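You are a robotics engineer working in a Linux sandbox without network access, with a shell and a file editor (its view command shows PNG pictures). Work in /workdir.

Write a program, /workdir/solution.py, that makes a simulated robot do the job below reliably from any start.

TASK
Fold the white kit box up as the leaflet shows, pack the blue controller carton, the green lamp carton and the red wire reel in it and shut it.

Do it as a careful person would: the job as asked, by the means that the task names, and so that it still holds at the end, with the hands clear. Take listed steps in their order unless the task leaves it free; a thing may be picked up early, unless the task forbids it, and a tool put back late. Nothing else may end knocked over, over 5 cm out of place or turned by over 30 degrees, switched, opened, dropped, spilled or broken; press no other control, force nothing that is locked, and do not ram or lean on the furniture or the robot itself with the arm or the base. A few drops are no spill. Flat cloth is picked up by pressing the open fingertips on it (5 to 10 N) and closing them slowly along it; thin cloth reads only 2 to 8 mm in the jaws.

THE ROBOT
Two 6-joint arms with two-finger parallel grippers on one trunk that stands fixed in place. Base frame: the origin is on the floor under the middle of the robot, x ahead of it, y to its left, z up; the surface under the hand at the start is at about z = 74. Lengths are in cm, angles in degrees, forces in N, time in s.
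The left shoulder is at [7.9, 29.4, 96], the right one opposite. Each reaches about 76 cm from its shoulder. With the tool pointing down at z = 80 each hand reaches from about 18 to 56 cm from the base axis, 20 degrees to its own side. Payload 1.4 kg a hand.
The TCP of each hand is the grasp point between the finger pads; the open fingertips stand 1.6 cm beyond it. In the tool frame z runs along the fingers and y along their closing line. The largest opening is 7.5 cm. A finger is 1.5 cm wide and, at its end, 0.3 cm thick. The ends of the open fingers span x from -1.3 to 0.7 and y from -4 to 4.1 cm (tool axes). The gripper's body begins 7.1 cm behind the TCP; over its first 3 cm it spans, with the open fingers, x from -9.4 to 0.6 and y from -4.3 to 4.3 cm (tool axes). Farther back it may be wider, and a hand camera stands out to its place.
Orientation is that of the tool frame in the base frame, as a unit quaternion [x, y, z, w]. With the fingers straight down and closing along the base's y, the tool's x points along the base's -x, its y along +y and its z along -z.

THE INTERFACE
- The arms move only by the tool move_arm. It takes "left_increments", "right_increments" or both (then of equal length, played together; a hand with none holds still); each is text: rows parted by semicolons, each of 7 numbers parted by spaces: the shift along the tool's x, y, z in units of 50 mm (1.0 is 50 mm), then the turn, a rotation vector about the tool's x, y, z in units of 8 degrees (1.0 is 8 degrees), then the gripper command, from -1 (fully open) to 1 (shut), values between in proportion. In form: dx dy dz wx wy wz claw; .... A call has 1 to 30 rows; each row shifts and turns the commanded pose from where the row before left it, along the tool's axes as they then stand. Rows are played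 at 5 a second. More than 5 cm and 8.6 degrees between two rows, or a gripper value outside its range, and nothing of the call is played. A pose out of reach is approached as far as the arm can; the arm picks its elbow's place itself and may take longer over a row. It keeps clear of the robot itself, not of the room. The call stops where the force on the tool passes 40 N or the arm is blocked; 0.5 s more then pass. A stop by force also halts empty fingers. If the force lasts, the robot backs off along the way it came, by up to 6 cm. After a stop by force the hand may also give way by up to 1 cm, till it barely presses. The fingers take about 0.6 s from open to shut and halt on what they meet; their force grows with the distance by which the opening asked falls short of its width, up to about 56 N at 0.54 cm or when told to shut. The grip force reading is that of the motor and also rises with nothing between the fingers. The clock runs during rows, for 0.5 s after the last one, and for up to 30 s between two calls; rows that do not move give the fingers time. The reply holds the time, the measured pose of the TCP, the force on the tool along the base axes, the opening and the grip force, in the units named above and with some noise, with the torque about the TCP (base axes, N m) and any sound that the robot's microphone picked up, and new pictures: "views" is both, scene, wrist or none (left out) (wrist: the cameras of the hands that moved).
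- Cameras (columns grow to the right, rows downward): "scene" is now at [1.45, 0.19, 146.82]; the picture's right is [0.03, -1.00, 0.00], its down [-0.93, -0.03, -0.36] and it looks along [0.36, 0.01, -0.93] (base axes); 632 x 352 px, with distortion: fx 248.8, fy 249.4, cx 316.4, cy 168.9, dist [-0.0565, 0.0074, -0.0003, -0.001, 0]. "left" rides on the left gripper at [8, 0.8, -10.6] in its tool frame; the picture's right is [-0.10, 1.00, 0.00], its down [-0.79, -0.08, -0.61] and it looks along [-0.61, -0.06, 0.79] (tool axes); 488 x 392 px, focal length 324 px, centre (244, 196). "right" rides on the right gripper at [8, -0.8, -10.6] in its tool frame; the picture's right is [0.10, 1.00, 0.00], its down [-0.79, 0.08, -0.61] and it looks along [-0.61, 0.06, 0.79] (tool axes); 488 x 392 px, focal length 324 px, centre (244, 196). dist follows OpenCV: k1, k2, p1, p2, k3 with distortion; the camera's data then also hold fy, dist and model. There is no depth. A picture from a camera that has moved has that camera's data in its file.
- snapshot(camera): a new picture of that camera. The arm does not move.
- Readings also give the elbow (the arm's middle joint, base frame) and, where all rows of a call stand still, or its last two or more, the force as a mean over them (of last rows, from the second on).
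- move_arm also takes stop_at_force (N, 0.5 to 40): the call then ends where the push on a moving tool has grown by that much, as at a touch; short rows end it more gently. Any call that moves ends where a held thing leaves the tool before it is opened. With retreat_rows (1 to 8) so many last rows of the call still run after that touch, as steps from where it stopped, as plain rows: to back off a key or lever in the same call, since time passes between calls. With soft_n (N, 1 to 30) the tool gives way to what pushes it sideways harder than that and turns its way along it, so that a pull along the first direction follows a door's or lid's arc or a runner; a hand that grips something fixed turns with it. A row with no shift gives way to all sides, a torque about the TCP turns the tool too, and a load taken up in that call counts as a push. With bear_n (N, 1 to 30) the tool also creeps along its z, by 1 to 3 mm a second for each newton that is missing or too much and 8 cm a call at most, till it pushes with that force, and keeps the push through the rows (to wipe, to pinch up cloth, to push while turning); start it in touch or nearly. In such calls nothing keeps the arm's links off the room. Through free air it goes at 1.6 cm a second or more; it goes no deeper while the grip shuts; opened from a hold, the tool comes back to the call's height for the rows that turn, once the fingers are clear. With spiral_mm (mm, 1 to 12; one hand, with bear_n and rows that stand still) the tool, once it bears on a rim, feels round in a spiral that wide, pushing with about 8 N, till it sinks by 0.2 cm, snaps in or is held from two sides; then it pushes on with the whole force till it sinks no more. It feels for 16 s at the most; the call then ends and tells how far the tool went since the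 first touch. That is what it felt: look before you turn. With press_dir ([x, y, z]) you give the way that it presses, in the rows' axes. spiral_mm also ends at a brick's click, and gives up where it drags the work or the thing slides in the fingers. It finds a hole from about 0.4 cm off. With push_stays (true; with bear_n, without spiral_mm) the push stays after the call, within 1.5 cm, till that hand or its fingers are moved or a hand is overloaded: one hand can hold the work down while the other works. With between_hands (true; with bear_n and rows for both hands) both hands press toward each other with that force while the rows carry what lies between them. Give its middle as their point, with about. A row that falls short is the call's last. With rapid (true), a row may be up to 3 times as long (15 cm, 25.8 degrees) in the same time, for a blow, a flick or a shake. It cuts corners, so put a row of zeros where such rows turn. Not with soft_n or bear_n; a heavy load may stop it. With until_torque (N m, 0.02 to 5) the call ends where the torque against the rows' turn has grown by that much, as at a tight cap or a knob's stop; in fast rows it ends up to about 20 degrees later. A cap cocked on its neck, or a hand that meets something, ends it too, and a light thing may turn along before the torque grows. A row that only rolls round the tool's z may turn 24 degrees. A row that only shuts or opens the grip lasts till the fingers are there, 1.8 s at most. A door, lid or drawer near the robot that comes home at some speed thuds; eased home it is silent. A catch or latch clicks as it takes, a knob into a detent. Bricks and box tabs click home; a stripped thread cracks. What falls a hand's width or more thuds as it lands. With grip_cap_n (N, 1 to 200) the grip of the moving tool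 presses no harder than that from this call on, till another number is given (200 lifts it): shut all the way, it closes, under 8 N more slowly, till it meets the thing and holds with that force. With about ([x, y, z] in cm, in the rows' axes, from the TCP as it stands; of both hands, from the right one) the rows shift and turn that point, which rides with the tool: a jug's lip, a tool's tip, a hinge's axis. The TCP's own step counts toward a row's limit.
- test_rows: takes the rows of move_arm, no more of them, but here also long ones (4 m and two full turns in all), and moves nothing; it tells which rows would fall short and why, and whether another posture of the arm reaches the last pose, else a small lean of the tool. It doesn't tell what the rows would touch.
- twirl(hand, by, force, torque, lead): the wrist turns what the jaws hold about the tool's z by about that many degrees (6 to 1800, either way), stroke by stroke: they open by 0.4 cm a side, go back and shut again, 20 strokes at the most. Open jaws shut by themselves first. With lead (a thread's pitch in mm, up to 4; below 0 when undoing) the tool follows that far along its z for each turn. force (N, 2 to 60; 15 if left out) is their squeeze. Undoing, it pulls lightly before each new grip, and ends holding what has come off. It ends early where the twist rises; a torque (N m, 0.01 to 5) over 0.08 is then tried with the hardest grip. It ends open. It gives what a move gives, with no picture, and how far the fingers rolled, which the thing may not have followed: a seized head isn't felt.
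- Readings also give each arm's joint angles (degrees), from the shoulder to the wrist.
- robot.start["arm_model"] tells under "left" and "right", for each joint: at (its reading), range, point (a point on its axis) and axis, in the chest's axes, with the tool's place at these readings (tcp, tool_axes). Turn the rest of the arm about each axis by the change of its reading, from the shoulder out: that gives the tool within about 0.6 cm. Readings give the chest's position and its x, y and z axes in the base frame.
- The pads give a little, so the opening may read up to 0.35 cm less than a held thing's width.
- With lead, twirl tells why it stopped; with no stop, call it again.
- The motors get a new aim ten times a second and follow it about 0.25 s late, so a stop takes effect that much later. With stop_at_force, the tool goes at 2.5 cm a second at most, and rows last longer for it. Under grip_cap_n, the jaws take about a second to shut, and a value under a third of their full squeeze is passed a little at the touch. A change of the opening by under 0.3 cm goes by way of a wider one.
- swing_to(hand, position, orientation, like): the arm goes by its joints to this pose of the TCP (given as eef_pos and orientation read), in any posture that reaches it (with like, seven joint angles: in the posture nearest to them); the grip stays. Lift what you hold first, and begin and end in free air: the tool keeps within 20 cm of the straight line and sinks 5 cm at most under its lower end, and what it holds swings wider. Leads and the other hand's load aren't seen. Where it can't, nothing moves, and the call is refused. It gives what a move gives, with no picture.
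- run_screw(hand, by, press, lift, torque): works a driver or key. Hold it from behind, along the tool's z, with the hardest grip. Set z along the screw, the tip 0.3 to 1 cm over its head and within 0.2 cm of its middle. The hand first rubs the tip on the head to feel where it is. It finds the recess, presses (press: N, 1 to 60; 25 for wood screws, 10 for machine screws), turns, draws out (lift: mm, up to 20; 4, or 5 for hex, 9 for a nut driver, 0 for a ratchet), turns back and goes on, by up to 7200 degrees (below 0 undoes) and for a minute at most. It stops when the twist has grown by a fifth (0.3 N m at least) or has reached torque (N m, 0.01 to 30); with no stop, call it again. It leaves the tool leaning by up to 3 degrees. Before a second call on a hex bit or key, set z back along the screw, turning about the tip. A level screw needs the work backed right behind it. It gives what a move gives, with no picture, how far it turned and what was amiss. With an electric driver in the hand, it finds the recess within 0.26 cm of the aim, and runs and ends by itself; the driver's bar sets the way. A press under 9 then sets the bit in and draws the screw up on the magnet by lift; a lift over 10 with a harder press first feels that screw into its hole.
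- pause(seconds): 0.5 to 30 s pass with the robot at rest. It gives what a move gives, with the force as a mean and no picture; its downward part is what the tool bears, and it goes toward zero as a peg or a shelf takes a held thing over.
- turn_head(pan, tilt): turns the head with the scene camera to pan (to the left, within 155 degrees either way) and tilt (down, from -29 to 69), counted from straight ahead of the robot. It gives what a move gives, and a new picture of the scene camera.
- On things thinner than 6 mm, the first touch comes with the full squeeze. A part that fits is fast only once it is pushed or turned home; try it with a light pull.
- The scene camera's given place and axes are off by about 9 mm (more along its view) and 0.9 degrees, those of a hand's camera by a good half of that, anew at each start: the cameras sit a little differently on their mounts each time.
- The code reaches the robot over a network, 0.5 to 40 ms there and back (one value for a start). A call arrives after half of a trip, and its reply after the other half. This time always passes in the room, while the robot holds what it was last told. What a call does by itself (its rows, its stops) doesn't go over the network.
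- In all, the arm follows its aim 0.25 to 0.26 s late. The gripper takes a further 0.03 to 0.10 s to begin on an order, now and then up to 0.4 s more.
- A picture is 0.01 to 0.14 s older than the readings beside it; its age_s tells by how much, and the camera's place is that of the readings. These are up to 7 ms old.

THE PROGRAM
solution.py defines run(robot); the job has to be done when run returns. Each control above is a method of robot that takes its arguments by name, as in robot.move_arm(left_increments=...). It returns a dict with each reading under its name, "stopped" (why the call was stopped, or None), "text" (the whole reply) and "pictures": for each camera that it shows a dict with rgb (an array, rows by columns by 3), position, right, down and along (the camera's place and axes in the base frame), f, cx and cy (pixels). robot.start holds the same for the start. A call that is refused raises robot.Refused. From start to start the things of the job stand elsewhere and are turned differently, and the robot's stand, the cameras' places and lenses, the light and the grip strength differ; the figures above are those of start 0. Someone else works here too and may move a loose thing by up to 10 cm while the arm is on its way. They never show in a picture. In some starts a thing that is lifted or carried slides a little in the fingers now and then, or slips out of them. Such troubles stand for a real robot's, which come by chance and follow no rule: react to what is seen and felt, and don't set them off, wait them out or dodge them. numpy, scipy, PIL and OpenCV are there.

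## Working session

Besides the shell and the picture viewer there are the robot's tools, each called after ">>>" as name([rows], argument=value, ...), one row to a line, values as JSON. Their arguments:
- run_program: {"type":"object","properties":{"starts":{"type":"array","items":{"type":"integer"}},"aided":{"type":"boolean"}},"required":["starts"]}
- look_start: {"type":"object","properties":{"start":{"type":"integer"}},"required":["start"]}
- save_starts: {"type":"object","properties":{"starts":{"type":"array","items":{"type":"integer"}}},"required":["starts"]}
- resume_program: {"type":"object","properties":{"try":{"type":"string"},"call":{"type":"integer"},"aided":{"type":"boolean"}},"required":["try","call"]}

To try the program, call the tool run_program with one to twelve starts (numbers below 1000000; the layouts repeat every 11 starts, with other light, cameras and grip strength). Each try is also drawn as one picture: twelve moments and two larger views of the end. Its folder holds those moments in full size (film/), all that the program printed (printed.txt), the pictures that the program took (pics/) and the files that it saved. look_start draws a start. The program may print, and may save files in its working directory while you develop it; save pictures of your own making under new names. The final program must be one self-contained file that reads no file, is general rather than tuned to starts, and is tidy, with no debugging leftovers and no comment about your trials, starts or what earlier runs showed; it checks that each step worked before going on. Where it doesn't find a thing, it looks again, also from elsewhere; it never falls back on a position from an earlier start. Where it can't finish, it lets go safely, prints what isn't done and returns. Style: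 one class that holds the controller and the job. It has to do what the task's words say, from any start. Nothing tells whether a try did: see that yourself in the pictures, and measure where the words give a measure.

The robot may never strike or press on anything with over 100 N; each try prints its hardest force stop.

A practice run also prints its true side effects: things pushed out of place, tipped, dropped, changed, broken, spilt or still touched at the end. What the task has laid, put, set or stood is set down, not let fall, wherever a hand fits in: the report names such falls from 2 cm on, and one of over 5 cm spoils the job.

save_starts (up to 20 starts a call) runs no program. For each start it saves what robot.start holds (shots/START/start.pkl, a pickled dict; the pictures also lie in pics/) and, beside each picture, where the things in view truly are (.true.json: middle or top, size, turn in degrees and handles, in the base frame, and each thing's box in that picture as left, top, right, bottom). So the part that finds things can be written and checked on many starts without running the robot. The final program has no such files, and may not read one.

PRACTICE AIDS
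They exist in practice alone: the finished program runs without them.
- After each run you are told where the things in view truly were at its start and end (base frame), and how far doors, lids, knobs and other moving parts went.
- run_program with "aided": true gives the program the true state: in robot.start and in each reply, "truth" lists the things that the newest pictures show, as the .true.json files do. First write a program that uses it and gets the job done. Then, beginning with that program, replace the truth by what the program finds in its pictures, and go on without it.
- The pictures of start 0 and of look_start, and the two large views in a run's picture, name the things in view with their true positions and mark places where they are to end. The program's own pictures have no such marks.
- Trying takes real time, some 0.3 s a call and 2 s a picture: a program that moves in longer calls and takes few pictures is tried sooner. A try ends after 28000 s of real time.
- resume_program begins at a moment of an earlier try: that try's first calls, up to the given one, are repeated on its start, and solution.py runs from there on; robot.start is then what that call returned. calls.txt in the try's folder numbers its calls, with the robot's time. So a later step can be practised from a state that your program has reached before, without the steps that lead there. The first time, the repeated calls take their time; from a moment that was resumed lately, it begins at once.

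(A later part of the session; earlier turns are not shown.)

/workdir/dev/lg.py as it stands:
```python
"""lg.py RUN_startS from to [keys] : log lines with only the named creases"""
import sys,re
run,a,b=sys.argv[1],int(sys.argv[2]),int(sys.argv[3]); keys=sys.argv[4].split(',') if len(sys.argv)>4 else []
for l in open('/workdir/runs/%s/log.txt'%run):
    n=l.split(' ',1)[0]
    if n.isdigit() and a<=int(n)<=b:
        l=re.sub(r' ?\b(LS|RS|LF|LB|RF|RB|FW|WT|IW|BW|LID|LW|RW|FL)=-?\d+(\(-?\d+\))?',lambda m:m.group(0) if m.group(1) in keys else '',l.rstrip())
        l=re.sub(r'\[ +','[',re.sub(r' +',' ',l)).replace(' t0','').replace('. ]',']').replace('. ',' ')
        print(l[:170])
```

```bash
cd /workdir && cat src/a_head.py src/b_motion.py
```

```text
"""Fold the white kit box, pack the two cartons and the reel, and shut the lid.

Lengths are in cm, angles in degrees, forces in N. A pose is the place of the point between the
fingertips together with the tool's axes. The box frame has its origin on the table under the
middle of the floor, x toward the right side and y toward the lid.
"""
import re
from collections import namedtuple
from contextlib import suppress
from itertools import product
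from types import SimpleNamespace

import cv2
import numpy as np
from scipy.ndimage import gaussian_filter, map_coordinates
from scipy.optimize import least_squares
from scipy.spatial.transform import Rotation

X, Y, Z = np.eye(3)
TABLE = 74.0
STAND = 17.2  # the grippers stay ahead of this x, clear of the robot's own stand

HANDS = ('left', 'right')
SIDE = {'left': 1, 'right': -1}
OTHER = {'left': 'right', 'right': 'left'}
JOINTS = [0, 1, 3, 4, 5, 6]  # the readings that belong to real joints
STIFFNESS = np.array([300, 210, 210, 15, 15.5, 10.5])  # N m / rad
TIP = 1.6  # from the TCP to the fingertips
OPEN = 7.5
# Likely size of an arm's errors: joint offsets, place and turn of its base and of its camera.
ARM_ERRORS = np.repeat([2.0, 0.9, 1.0, 0.5, 0.4], [6, 3, 3, 3, 3])
HEAD_ERRORS = np.repeat([0.8, 0.6], 3)

CARD = 0.3
SLOT = (2.9, 6.55, -6.12, -5.67)  # the floor's slots: x from, x to (on both sides), y from, y to
BLUE, GREEN, REEL = 'blue controller carton', 'green lamp carton', 'red wire reel'
ITEMS = {BLUE: (7.6, 5.2), GREEN: (7.0, 3.8), REEL: (4.8, 4.8)}
ITEM_HEIGHT = 1.8
# Where the items go, from the middle of the inside; y counts toward the end that the reel goes to.
PLACES = {BLUE: (-4.1, 0), GREEN: (3.1, -2.5), REEL: (3.4, 2.5)}

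FLEX = 0.08  # cm / N that the fingertips give way sideways beyond what the joints tell
CREASE_MOMENT = 18.0  # N cm
# Poses of the box (x, y, yaw) in which the hands reach the panels that are worked on.
LID_TO_RIGHT = np.array([37.0, 3.0, -180.0])
LID_TO_ROBOT = np.array([50.0, 0.0, 90.0])
PACKING = np.array([35.5, 1.5, -180.0])

# The panels that are lifted from the table: the middle of the crease, the panel's length, where
# the box is held meanwhile, the angle to bend it to and the least angle that it has to keep.
Fold = namedtuple('Fold', 'hinge length hold peak enough')
FOLDS = {'left side': Fold((-8.65, 0), 5.15, (1.5, 0), 162, 84),
         'right side': Fold((8.65, 0), 5.15, (-1.5, 0), 162, 84),
         'front wall': Fold((0, -6.65), 5.1, None, None, None),
         'inner wall': Fold((2.8, -12.45), 4.85, None, None, None),
         'flap': Fold((0, 24), 4.2, (0, 15.5), 103, 50),
         'left wing': Fold((-8.25, 18.7), 4.25, (1, 18), 170, 89),
         'right wing': Fold((8.25, 18.7), 4.25, (-1, 18), 170, 89)}


class Trouble(Exception):
    """A step cannot be carried out."""


def vec(*values):
    return np.array(values, float)


def norm(v):
    return np.linalg.norm(v)


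def unit(v):
    return np.asarray(v, float) / norm(v)


def sin(angle):
    return np.sin(np.radians(angle))


def cos(angle):
    return np.cos(np.radians(angle))


def wrap(angle):
    return (angle + 180) % 360 - 180


def heading(v):
    return np.degrees(np.arctan2(v[1], v[0]))


def level(angle):
    """The horizontal direction with this heading."""
    return vec(cos(angle), sin(angle), 0)


def raised(out, angle):
    """The horizontal direction `out`, lifted by an angle."""
    return cos(angle) * out + sin(angle) * Z


def turn(axis, angle):
    x, y, z = unit(axis)
    skew = np.array([[0, -z, y], [z, 0, -x], [-y, x, 0]])
    return np.eye(3) + sin(angle) * skew + (1 - cos(angle)) * skew @ skew


def to_rotvec(R):
    return np.degrees(Rotation.from_matrix(R).as_rotvec())


def from_rotvec(w):
    return turn(w, norm(w)) if np.any(w) else np.eye(3)


def tool(camera, toward=X, lean=0):
    """Axes of a tool that points down, its camera on one side, its wrist leaning one way."""
    x = level(heading(camera))
    return turn(np.cross(Z, toward), lean) @ np.stack([x, np.cross(x, Z), -Z], 1)


def forward(arm, q):
    """Pose of an arm at these joint angles, with a point and the axis of each joint."""
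    R, t, points, axes = np.eye(3), np.zeros(3), [], []
    for point, axis, angle in zip(arm.point, arm.axis, q - arm.at):
        points.append(R @ point + t)
        axes.append(R @ axis)
        step = turn(axis, angle)
        t = t + R @ (point - step @ point)
        R = R @ step
    return R @ arm.tip + t, R @ arm.axes, np.array(points), np.array(axes)


def jacobian(tip, points, axes):
    return np.vstack([np.cross(axes, tip - points).T, axes.T])


def inverse(arm, p, R, q, slack=0.3):
    """Joint angles near q that give this pose, the tool's axes within `slack` degrees; or None."""
    weight = np.repeat([1.0, 0.1 / np.radians(slack)], 3)
    last = np.inf
    for _ in range(40):
        tip, axes, *joints = forward(arm, q)
        miss = np.r_[p - tip, np.radians(to_rotvec(R @ axes.T))] * weight
        if norm(miss) < 0.01 or abs(last - norm(miss)) < 0.01 * norm(miss):
            break
        last = norm(miss)
        J = jacobian(tip, *joints) * weight[:, None]
        J *= np.where(J.T @ miss > 0, q < arm.high, q > arm.low)
        step = np.degrees(np.linalg.solve(J.T @ J + 0.3 * np.eye(6), J.T @ miss))
        q = np.clip(q + step * min(1, 20 / abs(step).max()), arm.low, arm.high)
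    return q if norm(miss) < 0.1 else None


def with_errors(arm, errors):
    """The arm as it really is, given its errors in the order of ARM_ERRORS."""
    R, base = from_rotvec(errors[9:12]), arm.point[0]
    shift = base + errors[6:9] - R @ base
    return SimpleNamespace(
        at=arm.at - errors[:6], low=arm.low, high=arm.high, point=arm.point @ R.T + shift,
        axis=arm.axis @ R.T, tip=R @ arm.tip + shift, axes=R @ arm.axes,
        eye=arm.eye + errors[12:15], eye_axes=from_rotvec(errors[15:18]) @ arm.eye_axes)


def camera_of(picture):
    axes = np.array([picture['right'], picture['down'], picture['along']]).T
    lens = np.array([[picture['f'], 0, picture['cx'] - 0.5],
                     [0, picture.get('fy', picture['f']), picture['cy'] - 0.5], [0, 0, 1]])
    return SimpleNamespace(
        rgb=np.asarray(picture['rgb'], np.float32), p=vec(*picture['position']), lens=lens,
        R=Rotation.from_matrix(axes).as_matrix(), dist=vec(*picture.get('dist', [0] * 5)))


def placed(view, p, R):
    return SimpleNamespace(**{**vars(view), 'p': p, 'R': R})


def nudged(view, change):
    return placed(view, view.p + change[:3], from_rotvec(change[3:]) @ view.R)


def project(view, points):
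    local = (points - view.p) @ view.R
    x, y = np.moveaxis(local[..., :2] / np.maximum(local[..., 2:], 0.5), -1, 0)
    k1, k2, p1, p2, k3 = view.dist
    r2 = np.minimum(x * x + y * y, 3)
    k = 1 + r2 * (k1 + r2 * (k2 + r2 * k3))
    bent = np.stack([x * k + 2 * p1 * x * y + p2 * (r2 + 2 * x * x),
                     y * k + 2 * p2 * x * y + p1 * (r2 + 2 * y * y)], -1)
    return bent * np.diag(view.lens)[:2] + view.lens[:2, 2]


def rays(view, pixels):
    """Directions through these pixels, one unit long along the camera's axis."""
    flat = cv2.undistortPoints(np.asarray(pixels, float).reshape(-1, 1, 2), view.lens, view.dist)
    return np.c_[flat[:, 0], np.ones(len(flat))] @ view.R.T


def on_plane(view, pixels, z):
    d = rays(view, pixels)
    return view.p + d * (z - view.p[2]) / np.minimum(d[:, 2:], -0.01)


def grid(x0, x1, y0, y1, z, step):
    x, y = np.meshgrid(np.arange(x0, x1, step), np.arange(y0, y1, step), indexing='ij')
    return np.stack([x, y, np.full_like(x, z)], -1)


def resample(view, image, points, border=0):
    pixels = project(view, points).astype(np.float32)
    return cv2.remap(image, pixels, None, cv2.INTER_LINEAR, borderValue=border)


def rest_after(peak):
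    """The angle that a crease springs back to."""
    return max(0.0, 0.667 * (peak - 17.7))


def blank_panels():
    """Each panel of the flat blank: parent, a point of its crease, its way out, its outline."""
    def whole(*half):
        return list(half) + [(-x, y) for x, y in half[::-1]]

    def ear(way, end):
        return [(x, way * y) for x, y in
                ((8.95, 6.3), (13.6, 6.3), (13.6, 10.15), (12.6, end), (8.95, end))]

    panels = {
        'floor': (None, None, None, whole((8.65, -6.65), (8.65, 6.65))),
        'front wall': ('floor', -6.65 * Y, -Y, whole((8.78, -6.65), (8.78, -11.75))),
        'wall top': ('front wall', -11.75 * Y, -Y, whole((8.35, -11.75), (8.35, -12.45))),
        'inner wall': ('wall top', -12.45 * Y, -Y, whole((8.35, -12.45), (8.1, -17.3))),
        'back wall': ('floor', 6.65 * Y, Y, whole((8.65, 6.65), (8.65, 11.75))),
        'lid': ('back wall', 11.75 * Y, Y, whole((8.25, 11.75), (8.25, 24))),
        'flap': ('lid', 24 * Y, Y, whole((7.68, 24), (6.52, 28.2)))}
    right_half = {
        'side': ('floor', 8.65 * X, X, [(8.65, -6.3), (13.8, -6.3), (13.8, 6.3), (8.65, 6.3)]),
        'front ear': ('side', -6.3 * Y, -Y, ear(-1, 12.25)),
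        'back ear': ('side', 6.3 * Y, Y, ear(1, 12.1)),
        'wing': ('lid', 8.25 * X, X, [(8.25, 12.3), (9.1, 12.5), (9.9, 13.07), (10.9, 14.2),
                                      (11.95, 15.95), (12.5, 17.05), (12.5, 21.6), (8.25, 23.25)]),
        'tab': ('inner wall', -17.3 * Y, -Y,
                [(3.05, -17.3), (6.47, -17.3), (6.4, -17.6), (3.12, -17.6)])}
    for side, flip in (('right ', vec(1, 1, 1)), ('left ', vec(-1, 1, 1))):
        for name, (parent, crease, out, outline) in right_half.items():
            parent = side + parent if parent == 'side' else parent
            panels[side + name] = (parent, crease * flip, out * flip, outline * flip[:2])
    return panels


def blank_edges(panels):
    """The bounding planes of each panel, and points along all edges of both its faces."""
    x0, x1, y0, y1 = SLOT
    slots = [vec((s * x0, y0), (s * x1, y0), (s * x1, y1), (s * x0, y1)) for s in (1, -1)]
    planes, samples = [], []
    for index, (parent, _, _, outline) in enumerate(panels.values()):
        corners = np.array(outline)
        normals = np.array([unit((y, -x, 0)) for x, y in np.roll(corners, -1, 0) - corners])
        normals *= np.sign(((corners - corners.mean(0)) * normals[:, :2]).sum(1))[:, None]
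        planes.append((np.vstack([normals, Z, -Z]),
                       np.r_[(corners * normals[:, :2]).sum(1), CARD / 2, CARD / 2]))
        for loop in [corners] + ([] if parent else slots):
            for a, b in zip(loop, np.roll(loop, -1, 0)):
                count = max(1, int(norm(b - a) / 0.35))
                samples += [(index, *(a + (b - a) * (k + 0.5) / count), z, *unit(b - a), 0)
                            for k in range(count) for z in (CARD / 2, -CARD / 2)]
    samples = np.array(samples)
    return planes, samples[:, 0].astype(int), samples[:, 1:4], samples[:, 4:]


PANELS = blank_panels()
NAMES = list(PANELS)
CREASES = [name for name in NAMES if name != 'floor' and not name.endswith('tab')]
PLANES, EDGE_PANEL, EDGE_POINT, EDGE_WAY = blank_edges(PANELS)


def panel_frames(box, bend):
    """Rotations and shifts that take the flat panels to a box at (x, y, yaw) with these bends."""
    frames = {'floor': (turn(Z, box[2]), vec(box[0], box[1], TABLE + CARD / 2))}
    for name in NAMES[1:]:
        parent, crease, out, _ = PANELS[name]
        R, t = frames[parent]
        step = turn((out[1], -out[0], 0), bend.get(name, 0))
        frames[name] = R @ step, t + R @ (crease - step @ crease)
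    return tuple(np.array(part) for part in zip(*frames.values()))


def edge_points(frames, which, ahead=0.0):
    panel, flat = EDGE_PANEL[which], EDGE_POINT[which] + ahead * EDGE_WAY[which]
    return np.einsum('nij,nj->ni', frames[0][panel], flat) + frames[1][panel]


def cast(frames, origin, directions):
    """How far each ray goes till it meets the box, and whether it meets a face turned up there."""
    depth, lit = np.full(len(directions), 1e4), np.zeros(len(directions), bool)
    for index, (R, t, (normals, offsets)) in enumerate(zip(*frames, PLANES)):
        start, way = (origin - t) @ R, directions @ R
        slope = way @ normals.T + 1e-12
        reach = (offsets - normals @ start) / slope
        entries = np.where(slope < 0, reach, -1e4)
        entry, plane = entries.max(1), entries.argmax(1)
        hit = (entry < np.where(slope > 0, reach, 1e4).min(1)) & (entry < depth) & (entry > 0)
        face = (plane >= len(offsets) - 2) & (normals[plane] @ R[2] > 0.6)
        if index == 0:
            x, y, _ = (start + entry[:, None] * way).T
            face &= ~((SLOT[0] < abs(x)) & (abs(x) < SLOT[1]) & (SLOT[2] < y) & (y < SLOT[3]))
        depth[hit], lit[hit] = entry[hit], face[hit]
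    return depth, lit


def visible_edges(frames, view, which):
    """Those of the edge points that the view should show, with their pixels and outward normals.

    An edge is of kind 0 where a bright face ends, of kind 1 where a steep one stands out on the table.
    """
    points = edge_points(frames, which)
    pixels, depth = project(view, points), (points - view.p) @ view.R[:, 2]
    keep = (depth > 3) & (pixels > 4).all(1) & (pixels < vec(*view.mask.shape[::-1]) - 5).all(1)
    keep[keep] = view.mask[pixels[keep, 1].astype(int), pixels[keep, 0].astype(int)] == 0
    which, pixels, depth, high = which[keep], pixels[keep], depth[keep], points[keep, 2] > TABLE + 1
    if not len(which):
        return which, pixels, pixels, which
    way = project(view, edge_points(frames, which, 0.05)) - pixels
    normals = way[:, ::-1] * [1, -1] / (np.linalg.norm(way, axis=1, keepdims=True) + 1e-9)
    probes = pixels + vec(0.2, 1.3, -0.2, -1.3)[:, None, None] * normals
    far, lit = (part.reshape(4, -1) for part in cast(frames, view.p, rays(view, probes)))
    kind = (high & ~lit.any(0)).astype(int)
    inside = np.where(kind, far < 1e3, lit)
    keep = (inside[0] == inside[1]) & (inside[2] == inside[3]) & (inside[0] != inside[2])
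    keep &= abs(np.minimum(far[0], far[2]) - depth) < 0.4
    normals[inside[0]] *= -1
    return which[keep], pixels[keep], normals[keep], kind[keep]


def find_edges(view, pixels, normals, kind, reach):
    """How far along each normal the edge really lies, in pixels, and how clear it is (0 to 1)."""
    steps = np.arange(-np.ceil(reach) - 2, np.ceil(reach) + 2.1, 0.5)
    line = pixels[:, None] + steps[:, None] * normals[:, None]
    aside = 1.5 * normals[:, None, ::-1] * [1, -1]
    layer = np.broadcast_to(kind, (len(steps), len(kind)))
    profile = np.mean([map_coordinates(view.card, (layer, *(line + k * aside).T[::-1]), order=1,
                                       mode='nearest').T for k in (-1, 0, 1)], 0)
    inside, outside, drop = profile[:, :-8], profile[:, 8:], profile[:, 2:-6] - profile[:, 6:-2]
    steps, line, rows = steps[4:-4], line[:, 4:-4], np.arange(len(pixels))
    contrast = np.clip((inside - outside) / (abs(inside) + abs(outside) + 8), 0, 1)
    score = contrast ** 2 * np.sqrt(np.maximum(drop, 0)) * np.exp(-0.5 * (steps / reach) ** 2)
    score *= map_coordinates(view.mask, line.T[::-1], order=0, cval=1).T == 0
    best = np.clip(score.argmax(1), 1, len(steps) - 2)
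    for _ in range(3):
        climb = np.argmax([drop[rows, best + k] + 1e-6 * (k == 0) for k in (-1, 0, 1)], 0) - 1
        best = np.clip(best + climb, 1, len(steps) - 2)
    a, b, c = (drop[rows, best + k] for k in (-1, 0, 1))
    shift = steps[best] + 0.25 * np.clip((c - a) / np.maximum(2 * b - a - c, 1e-3), -1, 1)
    return shift, np.where(score.max(1) > 0.3, contrast[rows, best], 0)


class KitBoxPacker:
    """Controller of both arms and all cameras, and the steps of the job."""

    def __init__(self, robot):
        self.robot = robot
        self.read = dict(robot.start)
        self.nominal = {hand: self.read_arm(hand) for hand in HANDS}
        self.arm = dict(self.nominal)
        self.head = np.zeros(6)
        self.q, self.sent, self.adrift = {}, {}, set()
        for hand in HANDS:
            self.resync(hand)
        self.jaws = {hand: OPEN for hand in HANDS}
        self.lead = {hand: np.zeros(3) for hand in HANDS}
        self.heard = ''
        self.colours, self.tips, self.sightings = {}, {}, []
        self.box = None
        self.bend = {name: 0.0 for name in CREASES}
        self.working = {}  # the creases being worked on, each with the range of its bend
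        self.items, self.loose = {}, set(ITEMS)
        self.carrying = self.reel_end = None
        self.table_edge = self.leaflet = None

    # ---------------------------------------------------------------- the arms

    def read_arm(self, hand):
        model, chest = self.read['arm_model'][hand], vec(*self.read['chest position'])
        axes = Rotation.from_matrix(np.array(model['tool_axes']).T).as_matrix()
        low, high = np.array(model['range'])[JOINTS].T
        (p, R), camera = self.reading(hand), camera_of(self.read['pictures'][hand])
        return SimpleNamespace(
            at=np.array(model['at'])[JOINTS], low=low + 1, high=high - 1,
            point=np.array(model['point'])[JOINTS] + chest,
            axis=np.array([unit(model['axis'][j]) for j in JOINTS]),
            tip=model['tcp'] + chest + TIP * axes[:, 2], axes=axes,
            eye=(camera.p - p) @ R, eye_axes=R.T @ camera.R)

    def call(self, control, **arguments):
        try:
            reply = getattr(self.robot, control)(**arguments)
        except self.robot.Refused as refusal:
            raise Trouble(f'{control} was refused: {refusal}') from refusal
        self.read.update(reply)
        self.heard += ''.join(row for row in reply['text'].split('\n') if row.startswith('heard'))
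        return reply

    def reading(self, hand):
        R = Rotation.from_quat(self.read[hand + '_orientation']).as_matrix()
        return self.read[hand + '_eef_pos'] + TIP * R[:, 2], R

    def joints(self, hand):
        return np.array(self.read[hand + '_joint angles'])[JOINTS]

    def force(self, hand):
        return vec(*self.read[hand + '_ft_force'])

    def width(self, hand):
        return self.read[hand + '_width']

    def pose(self, hand):
        """Where the hand really is."""
        return forward(self.arm[hand], self.joints(hand))[:2]

    def aim(self, hand):
        """Where the hand has been told to be."""
        return forward(self.arm[hand], self.q[hand])[:2]

    def resync(self, hand):
        """Count further rows from where the hand is, as the robot does after a stop."""
        self.q[hand], self.sent[hand] = self.joints(hand), self.reading(hand)
        self.adrift.add(hand)

    def anchor(self, hand):
        """Name the pose outright: after a stop, the robot may count from a slightly different one."""
        p, R = self.sent[hand]
        with suppress(Trouble):
            reply = self.call('swing_to', hand=hand, position=list(p - TIP * R[:, 2]),
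                              orientation=list(Rotation.from_matrix(R).as_quat()),
                              like=self.read[hand + '_joint angles'])
            (self.resync if reply['stopped'] else self.adrift.remove)(hand)

    def solve(self, hand, p, R):
        """Joint angles for a pose, with the elbow up, or None."""
        azimuth = heading(p - self.arm[hand].point[0])
        roll = SIDE[hand] * wrap(heading(R[:, 0]) - azimuth - 180)
        if abs(roll) > 135:
            return None
        return inverse(self.arm[hand], p, R, vec(-SIDE[hand] * azimuth, 40, 80, 45, 90, roll))

    def nearest(self, hand, p, R, q):
        """Joint angles near q for a pose; at the end of the wrist's range, the tool may lean a little."""
        for slack in (0.3, 3):
            found = inverse(self.arm[hand], p, R, q, slack)
            if found is not None:
                return found
        raise Trouble(f'the {hand} hand cannot reach {p.round(1)}')

    def reachable(self, hand, poses):
        """How many of these poses the hand can take one after the other, clear of the stand."""
        corners = np.array([(x, way * (OPEN / 2 + y), z) for way in (1, -1) for x, y, z in
                            ((0.6, 0.3, 0), (0.6, 2.6, -8.7), (-9.4, 2.6, -8.7), (7.5, 0, -12))])
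        q = None
        for count, (p, R, *_) in enumerate(poses):
            q = self.solve(hand, p, R) if q is None else inverse(self.arm[hand], p, R, q)
            if q is None or abs(q[5]) > 113:
                return count
            if p[0] < STAND + 14 and any(tip[0] + (corners @ axes[0]).min() < STAND for tip, axes in
                                         ((p, R), forward(self.nominal[hand], q)[:2])):
                return count
        return len(poses)

    def plan(self, hand, path, step=3.5, angle=7.5, after=None):
        """Joint angles and jaw openings, row by row, through poses (p, R) or (p, R, opening)."""
        q, jaws = after or (self.q[hand], self.jaws[hand])
        (p, R), plan = forward(self.arm[hand], q)[:2], []
        for to, axes, *opening in path:
            if opening and abs(opening[0] - jaws) > 0.33:  # a smaller change would go by a wider opening
                jaws = opening[0]
            swing = to_rotvec(R.T @ axes)
            count = int(max(1, np.ceil(norm(to - p) / step), np.ceil(norm(swing) / angle)))
            for part in np.arange(1, count + 1) / count:
                q = self.nearest(hand, p + (to - p) * part, R @ from_rotvec(swing * part), q)
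                plan.append((q, jaws))
            p, R = to, axes
        return plan

    def play(self, plans, wait=0, holding=False, **options):
        """Send the planned rows. Tells whether all of them were played.

        Where a panel springs out of the fingers, the hands carry on unless they are to be holding it.
        """
        count = max(map(len, plans.values())) + wait
        for first in range(0, count, 30):
            reply = self.call('move_arm', **options, **{
                hand + '_increments': ';'.join(self.row(hand, *plan[min(index, len(plan) - 1)])
                                               for index in range(first, min(first + 30, count)))
                for hand, plan in plans.items()})
            if reply['stopped'] or 'out of reach' in reply['text']:
                meant = {hand: plans.get(hand, [(self.q[hand], self.jaws[hand])]) for hand in HANDS}
                for hand in HANDS if reply['stopped'] else plans:
                    self.resync(hand)
                slip = re.search(r'row (\d+).*left the tool', reply['stopped'] or '')
                if not slip or holding or self.carrying:
                    self.carrying = None if slip else self.carrying
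                    return False
                rest = {hand: plan[first + int(slip[1]) - 1:] or plan[-1:] for hand, plan in meant.items()}
                return (self.move({hand: [(*forward(self.arm[hand], plan[0][0])[:2], plan[0][1])]
                                   for hand, plan in rest.items()}, step=1.5, angle=5)
                        and self.play({hand: rest[hand] for hand in plans}, wait, **options))
        return True

    def row(self, hand, q, opening):
        """The text of the row that takes a hand on to these joint angles."""
        (p, R), (to, axes) = self.sent[hand], forward(self.nominal[hand], q)[:2]
        self.q[hand], self.jaws[hand], self.sent[hand] = q, opening, (to, axes)
        shift = (to - TIP * axes[:, 2] - p + TIP * R[:, 2]) @ R
        claw = np.clip(1 - 2 * opening / OPEN, -1, 1)
        return ' '.join(f'{value:.5f}' for value in (*shift / 5, *to_rotvec(R.T @ axes) / 8, claw))

    def move(self, paths, step=3.5, angle=7.5, **options):
        plans = {hand: self.plan(hand, path, step, angle) for hand, path in paths.items()}
        return self.play(plans, **options)

    def go(self, hand, *path, **options):
        """Take one hand through these poses; a stop on the way is trouble."""
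        if not self.move({hand: path}, **options):
            raise Trouble(f'the {hand} hand was stopped: {self.read["stopped"] or "out of reach"}')

    def grip(self, hand, opening, force=200):
        self.go(hand, (*self.aim(hand), opening), wait=1 if opening else 5, grip_cap_n=force)

    def settle(self, hand, p, R):
        """Go to a pose in free air, making up for friction. Returns what had to be added for that."""
        self.go(hand, (p, R), wait=1)
        miss = p - self.pose(hand)[0]
        fix = 0.8 * miss * min(1, 1 / norm(miss)) * (norm(miss) > 0.2)
        if fix.any():
            self.go(hand, (p + fix, R), wait=1)
        return fix

    def route(self, hand, p, R, opening, height):
        """Plan the way up to this height above the table, across by the joints, and down."""
        def above(point, x=0):
            return vec(max(x, point[0]), point[1], max(TABLE + height, point[2]))

        start, axes = self.aim(hand)
        try:
            plan = self.plan(hand, [(above(start), axes), (above(start, STAND + 11), axes)])
        except Trouble:
            plan = self.plan(hand, [(above(start, STAND + 11), tool(axes[:, 0]))])
        first, last = plan[-1][0], self.solve(hand, above(p, STAND + 11), R)
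        if last is None:
            raise Trouble(f'the {hand} hand cannot reach {above(p).round(1)}')
        poses = [forward(self.arm[hand], q)[:2] for q in np.linspace(first, last, 13)]
        pace = max(max(norm(b[0] - a[0]) / 4, norm(to_rotvec(a[1].T @ b[1])) / 7.5)
                   for a, b in zip(poses, poses[1:]))
        for q in np.linspace(first, last, int(12 * pace) + 2)[1:]:
            tip, axes = forward(self.arm[hand], q)[:2]
            lifted = inverse(self.arm[hand], above(tip), axes, q)
            plan.append((q if lifted is None else lifted, opening))
        return plan + self.plan(hand, [(above(p), R), (p, R)], after=plan[-1])

    def travel(self, goals, height=10, **options):
        """Take each hand to its goal (p, R, opening), over everything on the table."""
        plans = {hand: self.route(hand, *goal, height) for hand, goal in goals.items()}
        self.lead.update({hand: np.zeros(3) for hand in goals})
        if not self.play(plans, wait=1, **options):
            raise Trouble(f'a hand was stopped on its way: {self.read["stopped"] or "out of reach"}')
        for hand in sorted(self.adrift & set(goals)):
            self.anchor(hand)

    def home(self, hand):
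        return vec(32, 32 * SIDE[hand], TABLE + 17), tool(-X), self.jaws[hand]

    def retire(self, *hands):
        self.travel({hand: self.home(hand) for hand in hands}, grip_cap_n=200)

    def back_off(self):
        """Put back an item that is carried, let go of the box and take both hands aside."""
        with suppress(Trouble):
            self.put_back()
        for hand in sorted(HANDS, key=lambda hand: -self.pose(hand)[0][2]):
            with suppress(Trouble):
                self.withdraw(hand)
        for hand in 2 * sorted(HANDS, key=lambda hand: -SIDE[hand] * self.pose(hand)[0][1]):
            if norm(self.pose(hand)[0] - self.home(hand)[0]) > 2:
                with suppress(Trouble):
                    self.retire(hand)

    def put_back(self):
        if self.carrying:
            (hand, p, R), self.carrying = self.carrying, None
            if self.width(hand) > 3:
                self.travel({hand: (p + 1.5 * Z, R, 0)}, height=7.5)
                self.release(hand, p, R)

    def withdraw(self, hand):
        """Let go of whatever a hand holds or presses, and draw the fingers back out of the box."""
        p, R = self.pose(hand)
        if p[2] < TABLE + 15:
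            opening = min(OPEN, self.width(hand) + 1.5 * (self.width(hand) > self.jaws[hand] + 0.1))
            with suppress(Trouble):
                self.move({hand: [(p + 0.3 * Z, R)]}, step=1.5)
            self.move({hand: [(*self.aim(hand), opening)]}, wait=3)
            for length in (8, 5, 3):
                if self.reachable(hand, [(p - length * R[:, 2], R)]):
                    self.move({hand: [(p - length * R[:, 2], R)]}, step=1.5)
                    break

    def persist(self, action, *arguments, tries=7):
        """Do a step; after trouble, back off and begin it again with a new look."""
        for left in reversed(range(tries)):
            try:
                return action(*arguments)
            except Trouble:
                self.back_off()
                if not left:
                    raise

    def pushing(self, hand, p, R, force, contact=None):
        """The pose to ask for so that the soft arm, held back at (p, R), pushes with this force."""
        q = self.nearest(hand, p, R, self.q[hand])
        _, _, *joints = forward(self.arm[hand], q)
        torques = jacobian(p if contact is None else contact, *joints)[:3].T @ force / 100
        return forward(self.arm[hand], q + np.degrees(torques / STIFFNESS))[:2]

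    def press(self, hand, p, R, force, contact=None):
        """Press down on a surface at p. Returns the push that has to be asked for to get that."""
        self.go(hand, (p, R), step=0.7)
        asked = 0
        for _ in range(5):
            missing = force - self.force(hand)[2]
            if abs(missing) < 2.5:
                break
            asked += 0.7 * missing
            self.go(hand, self.pushing(hand, p, R, -asked * Z, contact), step=0.5)
            if self.pose(hand)[0][2] < p[2] - 1.3:
                raise Trouble(f'the {hand} hand finds nothing to press on')
        return asked
```

```bash
cd /workdir && python3 dev/lg.py 084_start62 932 1040 BW,LID,FL,LW,RW | grep -v hardest | cut -c1-230; grep -n "def steer" -A45 src/e_fold.py; grep -n "def follow" -A14 src/e_fold.py; grep -n "def hold" -A22 src/e_fold.py
```

```text
932 look 0.83 box [35.3 1.9 -180.4] err [0 0.5 0.6] FL=64(59) RW=96 LW=97(91)
933 look 0.84 box [35.3 1.9 -180.4] err [0 0.5 0.6] FL=64(59) RW=95 LW=97(91)
934 approach/travel l[-3.2 0.9 8.9] F[3 -1 0] w0.0 LW=91 RW=95 FL=59 B35.3,1.4,179
937 look l 0.70 box [35.4 1.9 -180.7] err [0.1 0.5 0.3] FL=64(59) RW=95 LW=97(91)
938 hold/settle l[-3.4 1.7 3.5] F[2 -1 1] w0.0 LW=91 RW=95 FL=59 B35.3,1.4,179
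939 hold/settle l[-3.3 2 3.3] F[2 -1 0] w0.0 LW=91 RW=95 FL=59 B35.3,1.4,179
940 hold/press l[-3.3 2 2.5] F[-1 0 1] w0.0 LW=91 RW=95 FL=59 B35.3,1.4,179
941 hold/press l[-3 1.9 1.8] F[-2 -3 16] w0.0 LW=91 RW=95 FL=59 B35.3,1.4,179
942 lift_lid/travel r[7.4 18.4 6.5] F[0 0 2] w3.5 LW=91 RW=95 FL=59 B35.3,1.4,179
943 lift_lid/settle r[7.4 18.4 5.4] F[0 0 2] w3.5 LW=91 RW=95 FL=59 B35.3,1.4,179
944 lift_lid/settle r[7.5 18.1 5.1] F[0 1 0] w3.5 LW=91 RW=95 FL=59 B35.3,1.4,179
945 shut_lid/lift_lid r[8 18.3 1.8] F[0 0 2] w3.5 LW=91 RW=95 FL=59 B35.3,1.4,179
946 lift_lid/grip r[8 18.2 1.7] F[0 0 0] w0.3 LW=91 RW=97 FL=59 B35.3,1.4,179
947 shut_lid/lift_lid r[7.5 10.8 10.6] F[2 2 -8] w0.3 BW=61 LID=-4 LW=91 RW=97 FL=59 B35.3,1.3,-180 t1
948 shut_lid/lift_lid l[-3.1 2 1.9] F[-3 -2 15] w0.0 r[7.5 10.8 10.6] F[1 2 -8] w0.3 BW=61 LID=-4 LW=91 RW=97 FL=59 B35.3,1.3,-180 t1
949 shut_lid/lift_lid r[7.7 16.3 6.7] F[0 -1 3] w0.3 BW=24 LID=6 LW=91 RW=97 FL=59 B35.3,1.3,-180
950 lift_lid/grip r[7.8 16.4 6.6] F[0 0 1] w3.0 BW=23 LW=91 RW=95 FL=59 B35.3,1.3,-180
951 shut_lid/lift_lid BW=23 LW=91 RW=95 FL=59 B35.3,1.3,-180
954 look r 0.66 box [35.4 1.7 -179.5] err [0.1 0.4 0.5] BW=22 FL=63(59) RW=96 LW=97(91)
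955 shut_lid/lift_off l[-2.9 1.8 2.7] F[-2 1 -1] w0.0 BW=23 LW=91 RW=95 FL=59 B35.3,1.3,-180
956 shut_lid/lift_off l[-3.3 0.9 8.2] F[1 1 -1] w0.0 BW=23 LW=91 RW=95 FL=59 B35.3,1.3,-180
957 retire/travel BW=23 LW=91 RW=95 FL=59 B35.3,1.3,-180
958 approach/travel l[0.1 -7.4 11.3] F[0 0 2] w0.0 BW=23 LW=91 RW=95 FL=59 B35.3,1.3,-180
961 look l 0.80 box [35.4 1.7 -179.6] err [0.1 0.4 0.4] BW=23 FL=62(59) RW=96 LW=97(91)
962 hold/settle l[0.2 -6.4 6.7] F[0 0 1] w0.0 BW=23 LW=91 RW=95 FL=59 B35.3,1.3,-180
963 hold/settle l[0.1 -6.3 6.6] F[3 -1 1] w0.0 BW=23 LW=91 RW=95 FL=59 B35.3,1.3,-180
964 hold/press l[0 -6.3 5.6] F[0 -1 1] w0.0 BW=23 LW=91 RW=95 FL=59 B35.3,1.3,-180
965 hold/press l[0.2 -6.4 5.1] F[-3 -3 22] w0.0 BW=23 LW=91 RW=95 FL=59 B35.3,1.3,-180
966 hold/press l[0.3 -6.4 5.1] F[-1 -3 23] w0.0 BW=23 LW=91 RW=95 FL=59 B35.3,1.2,-180
967 hold/press l[0.3 -6.5 5] F[0 -3 26] w0.0 BW=23 LW=91 RW=95 FL=59 B35.3,1.2,-180
968 shut_lid/hold l[0.4 -6.4 4.9] F[-1 -7 28] w0.0 BW=23 LW=91 RW=95 FL=59 B35.3,1.2,-180
969 swing_lid/travel r[0.1 30.2 12.1] F[0 0 2] w0.0 BW=23 LW=91 RW=95 FL=59 B35.3,1.2,-180
970 shut_lid/swing_lid r[0.5 21.2 1.8] F[-2 1 -2] w0.0 BW=23 LW=91 RW=95 FL=59 B35.3,1.2,-180
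971 shut_lid/swing_lid r[-0.1 16.8 8.7] F[0 0 0] w7.5 BW=55 LID=7 LW=91 RW=95 FL=59 B35.3,1.2,-180
972 follow/steer r[0.1 13.9 9.2] F[1 1 -1] w7.5 BW=66 LID=7 LW=91 RW=95 FL=59 B35.3,1.2,-180
973 follow/steer r[0.1 11.6 9.8] F[0 2 -1] w7.5 BW=77 LID=7 LW=91 RW=95 FL=59 B35.3,1.2,-180
974 follow/steer r[0.3 9.3 10.1] F[0 2 -1] w7.5 BW=87 LID=7 LW=91 RW=95 FL=59 B35.3,1.2,-180
975 follow/steer r[0 8 10.4] F[3 2 0] w7.5 BW=90 LID=10 LW=91 RW=95 FL=59 B35.3,1.2,-180
976 follow/steer r[-0 6.5 10] F[4 1 2] w7.5 BW=90 LID=21 LW=91 RW=95 FL=59 B35.3,1.2,-180
977 follow/steer r[-0.2 5.3 8.9] F[3 2 2] w7.5 BW=90 LID=32 LW=91 RW=95 FL=59 B35.3,1.2,-180
978 follow/steer r[-0.1 5 7.8] F[0 2 4] w7.5 BW=90 LID=39 LW=91 RW=95 FL=59 B35.3,1.2,-180
979 swing_lid/steer r[-0.1 4.2 7.1] F[-1 1 2] w7.5 BW=90 LID=48 LW=91 RW=95 FL=59 B35.3,1.1,-180
980 swing_lid/steer r[-0 4.1 6.8] F[-2 2 5] w7.5 BW=90 LID=50 LW=91 RW=95 FL=59 B35.3,1.1,-180
981 shut_lid/tuck l[-0.1 -11 12.7] F[-1 0 -2] w0.0 BW=90 LID=51 LW=91 RW=95 FL=59 B35.3,1.2,-180
982 tuck/settle l[0.5 -6.5 13.2] F[1 -1 0] w0.0 BW=90 LID=51 LW=91 RW=95 FL=59 B35.3,1.2,-180
983 tuck/settle l[-0.1 -6.5 13] F[2 -1 0] w0.0 BW=90 LID=51 LW=91 RW=95 FL=59 B35.3,1.2,-180
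984 tuck/steer l[-0.2 -6.6 11.3] F[0 0 1] w0.0 r[-0.1 3.6 6.4] F[3 2 3] w7.5 BW=90 LID=55 LW=91 RW=95 FL=59 B35.3,1.7,-180
985 tuck/steer l[-0.2 -6.5 10.4] F[0 -2 3] w0.0 r[-0.2 3.9 6.2] F[0 0 2] w7.5 BW=90 LID=57 LW=91 RW=95 FL=67 B35.3,1.7,-180
986 tuck/steer l[-0.1 -5.9 9.6] F[0 -2 2] w0.0 r[0 3.9 6] F[-3 1 0] w7.5 BW=89 LID=59 LW=91 RW=95 FL=85 B35.3,1.7,-180
987 tuck/steer l[-0 -5.3 9.1] F[0 -2 3] w0.0 r[0.1 3.7 6.3] F[-2 1 -2] w7.5 BW=86 LID=63 LW=91 RW=95 FL=91 B35.2,1.6,-180
988 tuck/steer l[-0.1 -4.8 8.8] F[0 -3 2] w0.0 r[0.2 3.6 6.3] F[1 3 -2] w7.5 BW=87 LID=63 LW=91 RW=95 FL=106 B35.2,1.6,-180
989 tuck/steer l[-0 -4.6 8.1] F[0 -3 2] w0.0 r[-0.1 3.2 6.7] F[2 4 2] w7.5 BW=89 LID=59 LW=91 RW=95 FL=116 B35.4,1.8,-179
990 tuck/steer l[-0.1 -4.7 7.9] F[3 -4 1] w0.0 r[-0.1 3.2 6.5] F[-1 3 4] w7.5 BW=89 LID=59 LW=91 RW=95 FL=117 B35.4,1.8,-179
991 tuck/steer l[0 -5 7.4] F[0 -2 1] w0.0 r[-0.1 2.9 6.3] F[2 5 5] w7.5 BW=90 LID=61 LW=91 RW=95 FL=118 B35.3,1.9,-179
992 tuck/steer l[0.1 -5.1 6.5] F[1 -2 2] w0.0 r[-0.1 2.8 6] F[2 4 2] w7.5 BW=90 LID=67 LW=91 RW=95 FL=118 B35.3,1.9,-179
993 tuck/steer l[-0.1 -5 6.4] F[1 -2 -1] w0.0 r[-0.1 2.2 5.8] F[2 6 4] w7.5 BW=90 LID=69 LW=91 RW=95 FL=131 B35.4,2.4,-180
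994 tuck/steer l[-0.1 -5 6.3] F[0 -2 -1] w0.0 r[-0.2 2.4 5.7] F[-2 0 4] w7.5 BW=88 LID=72 LW=91 RW=95 FL=128 B35.4,2.4,-180
995 shut_lid/tuck l[-0.1 -14.1 10.8] F[1 1 -1] w0.0 r[-0.2 2.9 6] F[1 1 3] w7.5 BW=86 LID=74 LW=91 RW=95 FL=91 B35.4,2.3,-180
996 press_lid/steer r[-0.1 3 5.7] F[-5 4 19] w7.5 BW=86 LID=75 LW=91 RW=95 FL=91 B35.4,2.3,-180
997 press_lid/steer r[0.3 2.1 5.6] F[-3 8 26] w7.5 BW=90 LID=70 LW=91 RW=95 FL=97 B35.2,3.0,-180
997 TROUBLE the right hand is held back ['shut_lid', 'press_lid', 'steer']
997 <lambda> r[0.3 2.1 5.6] F[-3 8 26] w7.5 BW=90 LID=70 LW=91 RW=95 FL=97 B35.2,3.0,-180
998 back_off/withdraw l[-0.1 -14.1 11.1] F[0 0 -2] w0.0 BW=90 LID=70 LW=91 RW=95 FL=97 B35.2,3.0,-180
999 back_off/withdraw l[-0.1 -14.1 11.1] F[0 1 0] w0.0 BW=90 LID=70 LW=91 RW=95 FL=97 B35.2,3.0,-180
1000 back_off/withdraw BW=90 LID=70 LW=91 RW=95 FL=97 B35.2,3.0,-180
1001 back_off/withdraw r[0 1.7 6.2] F[0 1 3] w7.5 BW=90 LID=70 LW=91 RW=95 FL=97 B35.2,3.0,-180
1002 back_off/withdraw r[0.1 1.8 6.2] F[0 2 2] w7.5 BW=90 LID=70 LW=91 RW=95 FL=97 B35.2,3.0,-180
1003 back_off/withdraw r[-0 4.5 13] F[-1 -1 -1] w7.5 BW=70 LID=52 LW=91 RW=95 FL=71 B35.3,3.2,-179
1004 retire/travel BW=70 LID=52 LW=91 RW=95 FL=71 B35.3,3.2,-179
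1005 retire/travel BW=50 LID=42 LW=91 RW=95 FL=71 B35.3,3.2,-179
1007 look 0.79 box [35.3 3.6 -179.1] err [0 0.4 -0.1] BW=53(50) LID=38(42) FL=62(71) RW=96 LW=97(91)
1008 look 0.81 box [35.3 3.6 -179] err [0 0.4 -0] BW=53(50) LID=38(42) FL=63(71) RW=96 LW=97(91)
1009 approach/travel l[-0 -7.7 11.2] F[0 1 0] w0.0 BW=50 LID=42 LW=91 RW=95 FL=71 B35.3,3.2,-179
1012 look l 0.71 box [35.4 3.6 -179.1] err [0.1 0.4 -0.1] BW=52 LID=40 FL=63(71) RW=96 LW=97(91)
1013 hold/settle l[-0.1 -6.4 6.8] F[-1 -1 1] w0.0 BW=50 LID=42 LW=91 RW=95 FL=71 B35.3,3.2,-179
1014 hold/settle l[0 -6.3 6.6] F[0 0 1] w0.0 BW=50 LID=42 LW=91 RW=95 FL=71 B35.3,3.2,-179
1015 hold/press l[0.1 -6.3 5.5] F[0 -1 1] w0.0 BW=50 LID=42 LW=91 RW=95 FL=71 B35.3,3.2,-179
1016 hold/press l[0.2 -6.4 5.1] F[-1 -4 22] w0.0 BW=50 LID=42 LW=91 RW=95 FL=71 B35.3,3.2,-179
1017 hold/press l[0.4 -6.4 5] F[-2 -4 23] w0.0 BW=50 LID=42 LW=91 RW=95 FL=71 B35.3,3.2,-179
1018 hold/press l[0.5 -6.4 4.9] F[-1 -4 26] w0.0 BW=50 LID=42 LW=91 RW=95 FL=71 B35.3,3.2,-179
1019 shut_lid/hold l[0.3 -6.2 5] F[-2 -9 26] w0.0 BW=50 LID=42 LW=91 RW=95 FL=71 B35.3,3.1,-179
1020 swing_lid/travel r[0.1 30.3 12.2] F[0 -1 1] w0.0 BW=50 LID=42 LW=91 RW=95 FL=71 B35.3,3.1,-179
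1021 shut_lid/swing_lid r[0.3 21.5 1.7] F[-2 0 -2] w0.0 BW=50 LID=42 LW=91 RW=95 FL=71 B35.3,3.1,-179
1022 shut_lid/swing_lid r[-0.1 16.6 8.9] F[0 0 1] w7.5 BW=50 LID=42 LW=91 RW=95 FL=71 B35.2,3.1,-179
1023 follow/steer r[0.1 13.8 9.4] F[1 0 -2] w7.5 BW=50 LID=42 LW=91 RW=95 FL=71 B35.2,3.1,-179
1024 follow/steer r[0.1 11.5 10.1] F[-2 2 -3] w7.5 BW=55 LID=42 LW=91 RW=95 FL=71 B35.2,3.1,-179
1025 follow/steer r[0 9.3 10.6] F[2 0 0] w7.5 BW=62 LID=45 LW=91 RW=95 FL=71 B35.2,3.1,-179
1026 follow/steer r[0 8 10.5] F[3 3 1] w7.5 BW=66 LID=47 LW=91 RW=95 FL=71 B35.2,3.1,-179
1027 follow/steer r[0 6.6 10] F[2 1 1] w7.5 BW=68 LID=53 LW=91 RW=95 FL=71 B35.2,3.1,-179
1028 follow/steer r[0 5.7 9.1] F[0 3 5] w7.5 BW=71 LID=57 LW=90 RW=94 FL=71 B35.2,3.0,-179
1029 follow/steer r[-0 4.6 8.4] F[1 4 10] w7.5 BW=77 LID=56 LW=90 RW=93 FL=71 B35.2,3.0,-179
1030 swing_lid/steer r[-0.1 3.6 8.3] F[1 2 14] w7.4 BW=87 LID=66 LW=90 RW=93 FL=75 B35.2,3.0,-179
1031 swing_lid/steer r[0 3.4 8.3] F[-1 8 24] w7.4 BW=90 LID=61 LW=90 RW=93 FL=80 B35.2,3.0,-179
1031 TROUBLE the right hand is held back ['shut_lid', 'swing_lid', 'steer']
1031 <lambda> r[0 3.4 8.3] F[-1 8 24] w7.4 BW=90 LID=61 LW=90 RW=93 FL=80 B35.2,3.0,-179
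1032 back_off/withdraw r[-0.1 3.4 8.9] F[1 1 2] w7.5 BW=90 LID=59 LW=90 RW=93 FL=73 B35.2,3.0,-179
1033 back_off/withdraw r[-0.1 3.4 8.9] F[1 1 1] w7.5 BW=90 LID=58 LW=90 RW=93 FL=72 B35.2,3.0,-179
1034 back_off/withdraw r[-0.8 9.7 12.9] F[-1 1 -1] w7.5 BW=57 LID=46 LW=90 RW=93 FL=72 B35.2,3.0,-179
1035 back_off/withdraw l[0.2 -6 5.5] F[0 -2 2] w0.0 BW=57 LID=45 LW=90 RW=93 FL=72 B35.2,3.0,-179
1036 back_off/withdraw l[0.2 -6 5.5] F[0 -2 2] w0.0 BW=57 LID=45 LW=90 RW=93 FL=71 B35.2,3.0,-179
1037 back_off/withdraw l[-0.1 -10.5 11.6] F[0 1 -1] w0.0 BW=57 LID=45 LW=90 RW=93 FL=71 B35.2,3.0,-179
1038 retire/travel BW=57 LID=45 LW=90 RW=93 FL=71 B35.2,3.0,-179
1039 retire/travel BW=50 LID=42 LW=90 RW=93 FL=71 B35.2,3.0,-179
86:    def steer(self, goals, slack, axes=X + Y + Z, limit=35):
87-        """Bring each hand to its goal (p, R, force), making up for the arm's give along these axes."""
88-        goals = {hand: (p + FLEX * force * axes, R, force) for hand, (p, R, force) in goals.items()}
89-        for _ in range(4):
90-            paths = {hand: [self.pushing(hand, p + self.lead[hand], R, force)]
91-                     for hand, (p, R, force) in goals.items()}
92-            if not self.move(paths, step=0.7, angle=4):
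93-                raise Trouble(f'a push was stopped: {self.read["stopped"] or "out of reach"}')
94-            misses = {hand: (p - self.pose(hand)[0]) * axes for hand, (p, _, _) in goals.items()}
95-            for hand, miss in misses.items():
96-                self.lead[hand] = self.lead[hand] + 0.8 * miss * min(1, 2 / norm(miss))
97-                if norm(self.lead[hand]) > 6 or (norm(miss) > slack and norm(self.force(hand)) > limit):
98-                    raise Trouble(f'the {hand} hand is held back')
99-            if max(map(norm, misses.values())) < slack:
100-                return
101-
102-    def follow(self, hand, *steps):
103-        """Push along a path of (p, R, force)."""
104-        for step in steps:
105-            self.steer({hand: step}, 0.7, X + Y)
106-
107-    def pinch(self, hand, name):
108-        """Break a crease: one fingertip presses beside it while the other lifts the panel's edge."""
109-        length = FOLDS[name].length
110-        wide = length + 1.5
111-
112-        def astride(inner, width, lean):
113-            return inner + width / 2 * raised(out, -lean), tool(along, out, lean)
114-
115-        hinge, out, along = self.crease(name)
116-        self.approach(hand, *astride(hinge - 0.7 * out + 7 * Z, wide, 0), wide)
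117-        hinge, out, along = self.crease(name)
118-        lean = 3.0
119-        hinge = hinge + CARD / 2 * Z
120-        hinge += self.settle(hand, *astride(hinge - 0.7 * out + 1.3 * Z, wide, lean)) * [1, 1, 0]
121-        inner = hinge - 0.7 * out
122-        push = -self.press(hand, *astride(inner, wide, lean), 24, inner) * Z
123-        for _ in range(3):
124-            torque = 100 * np.cross(Z, out) @ self.read[hand + '_torque']
125-            balance = torque / (self.force(hand)[2] * wide / 2)  # 1: all on the inner tip, -1: the outer
126-            if 0.2 < balance < 0.85:
127-                break
128-            lean += np.clip(2 * (balance - 0.5), -2, 1.2)
129-            self.go(hand, self.pushing(hand, *astride(inner, wide, lean), push, inner))
130-        self.go(hand, self.pushing(hand, *astride(inner, length + 0.6, lean), push, inner))
131-        holding = self.play({hand: [(self.q[hand], 0)]}, wait=3, holding=True, grip_cap_n=17)
102:    def follow(self, hand, *steps):
103-        """Push along a path of (p, R, force)."""
104-        for step in steps:
105-            self.steer({hand: step}, 0.7, X + Y)
106-
107-    def pinch(self, hand, name):
108-        """Break a crease: one fingertip presses beside it while the other lifts the panel's edge."""
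109-        length = FOLDS[name].length
110-        wide = length + 1.5
111-
112-        def astride(inner, width, lean):
113-            return inner + width / 2 * raised(out, -lean), tool(along, out, lean)
114-
115-        hinge, out, along = self.crease(name)
116-        self.approach(hand, *astride(hinge - 0.7 * out + 7 * Z, wide, 0), wide)
63:    def hold(self, hand, spot, force, lean, sideways=0.0):
64-        """Hold the box down at a spot of its frame with the shut fingers."""
65-        R = tool(-X, SIDE[hand] * Y, lean)
66-        self.approach(hand, self.at(*spot[:2], max(7, spot[2] + 4)) - 2 * R[:, 2], R, 0)
67-        p = self.at(*spot)
68-        p += self.settle(hand, p + 1.2 * Z, R) * [1, 1, 0]
69-        asked = self.press(hand, p, R, force)
70-        if np.any(sideways):
71-            self.go(hand, self.pushing(hand, p, R, sideways - asked * Z), step=0.4)
72-
73-    def lift_off(self, hand):
74-        """Take a hand that has been holding the box down off it and aside."""
75-        p, R = self.pose(hand)
76-        self.go(hand, (p + Z, R), step=0.5)
77-        self.go(hand, (p + 4 * Z - 3 * R[:, 2], R), step=2)
78-        self.retire(hand)
79-
80-    def crease(self, name):
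81-        """Where a panel lying on the table is hinged, its way out, and the way along for the camera."""
82-        out = self.way(PANELS[name][2])
83-        along = np.cross(Z, out)
84-        return self.at(*FOLDS[name].hinge, CARD / 2), out, along if along[0] < 0 else -along
85-
```

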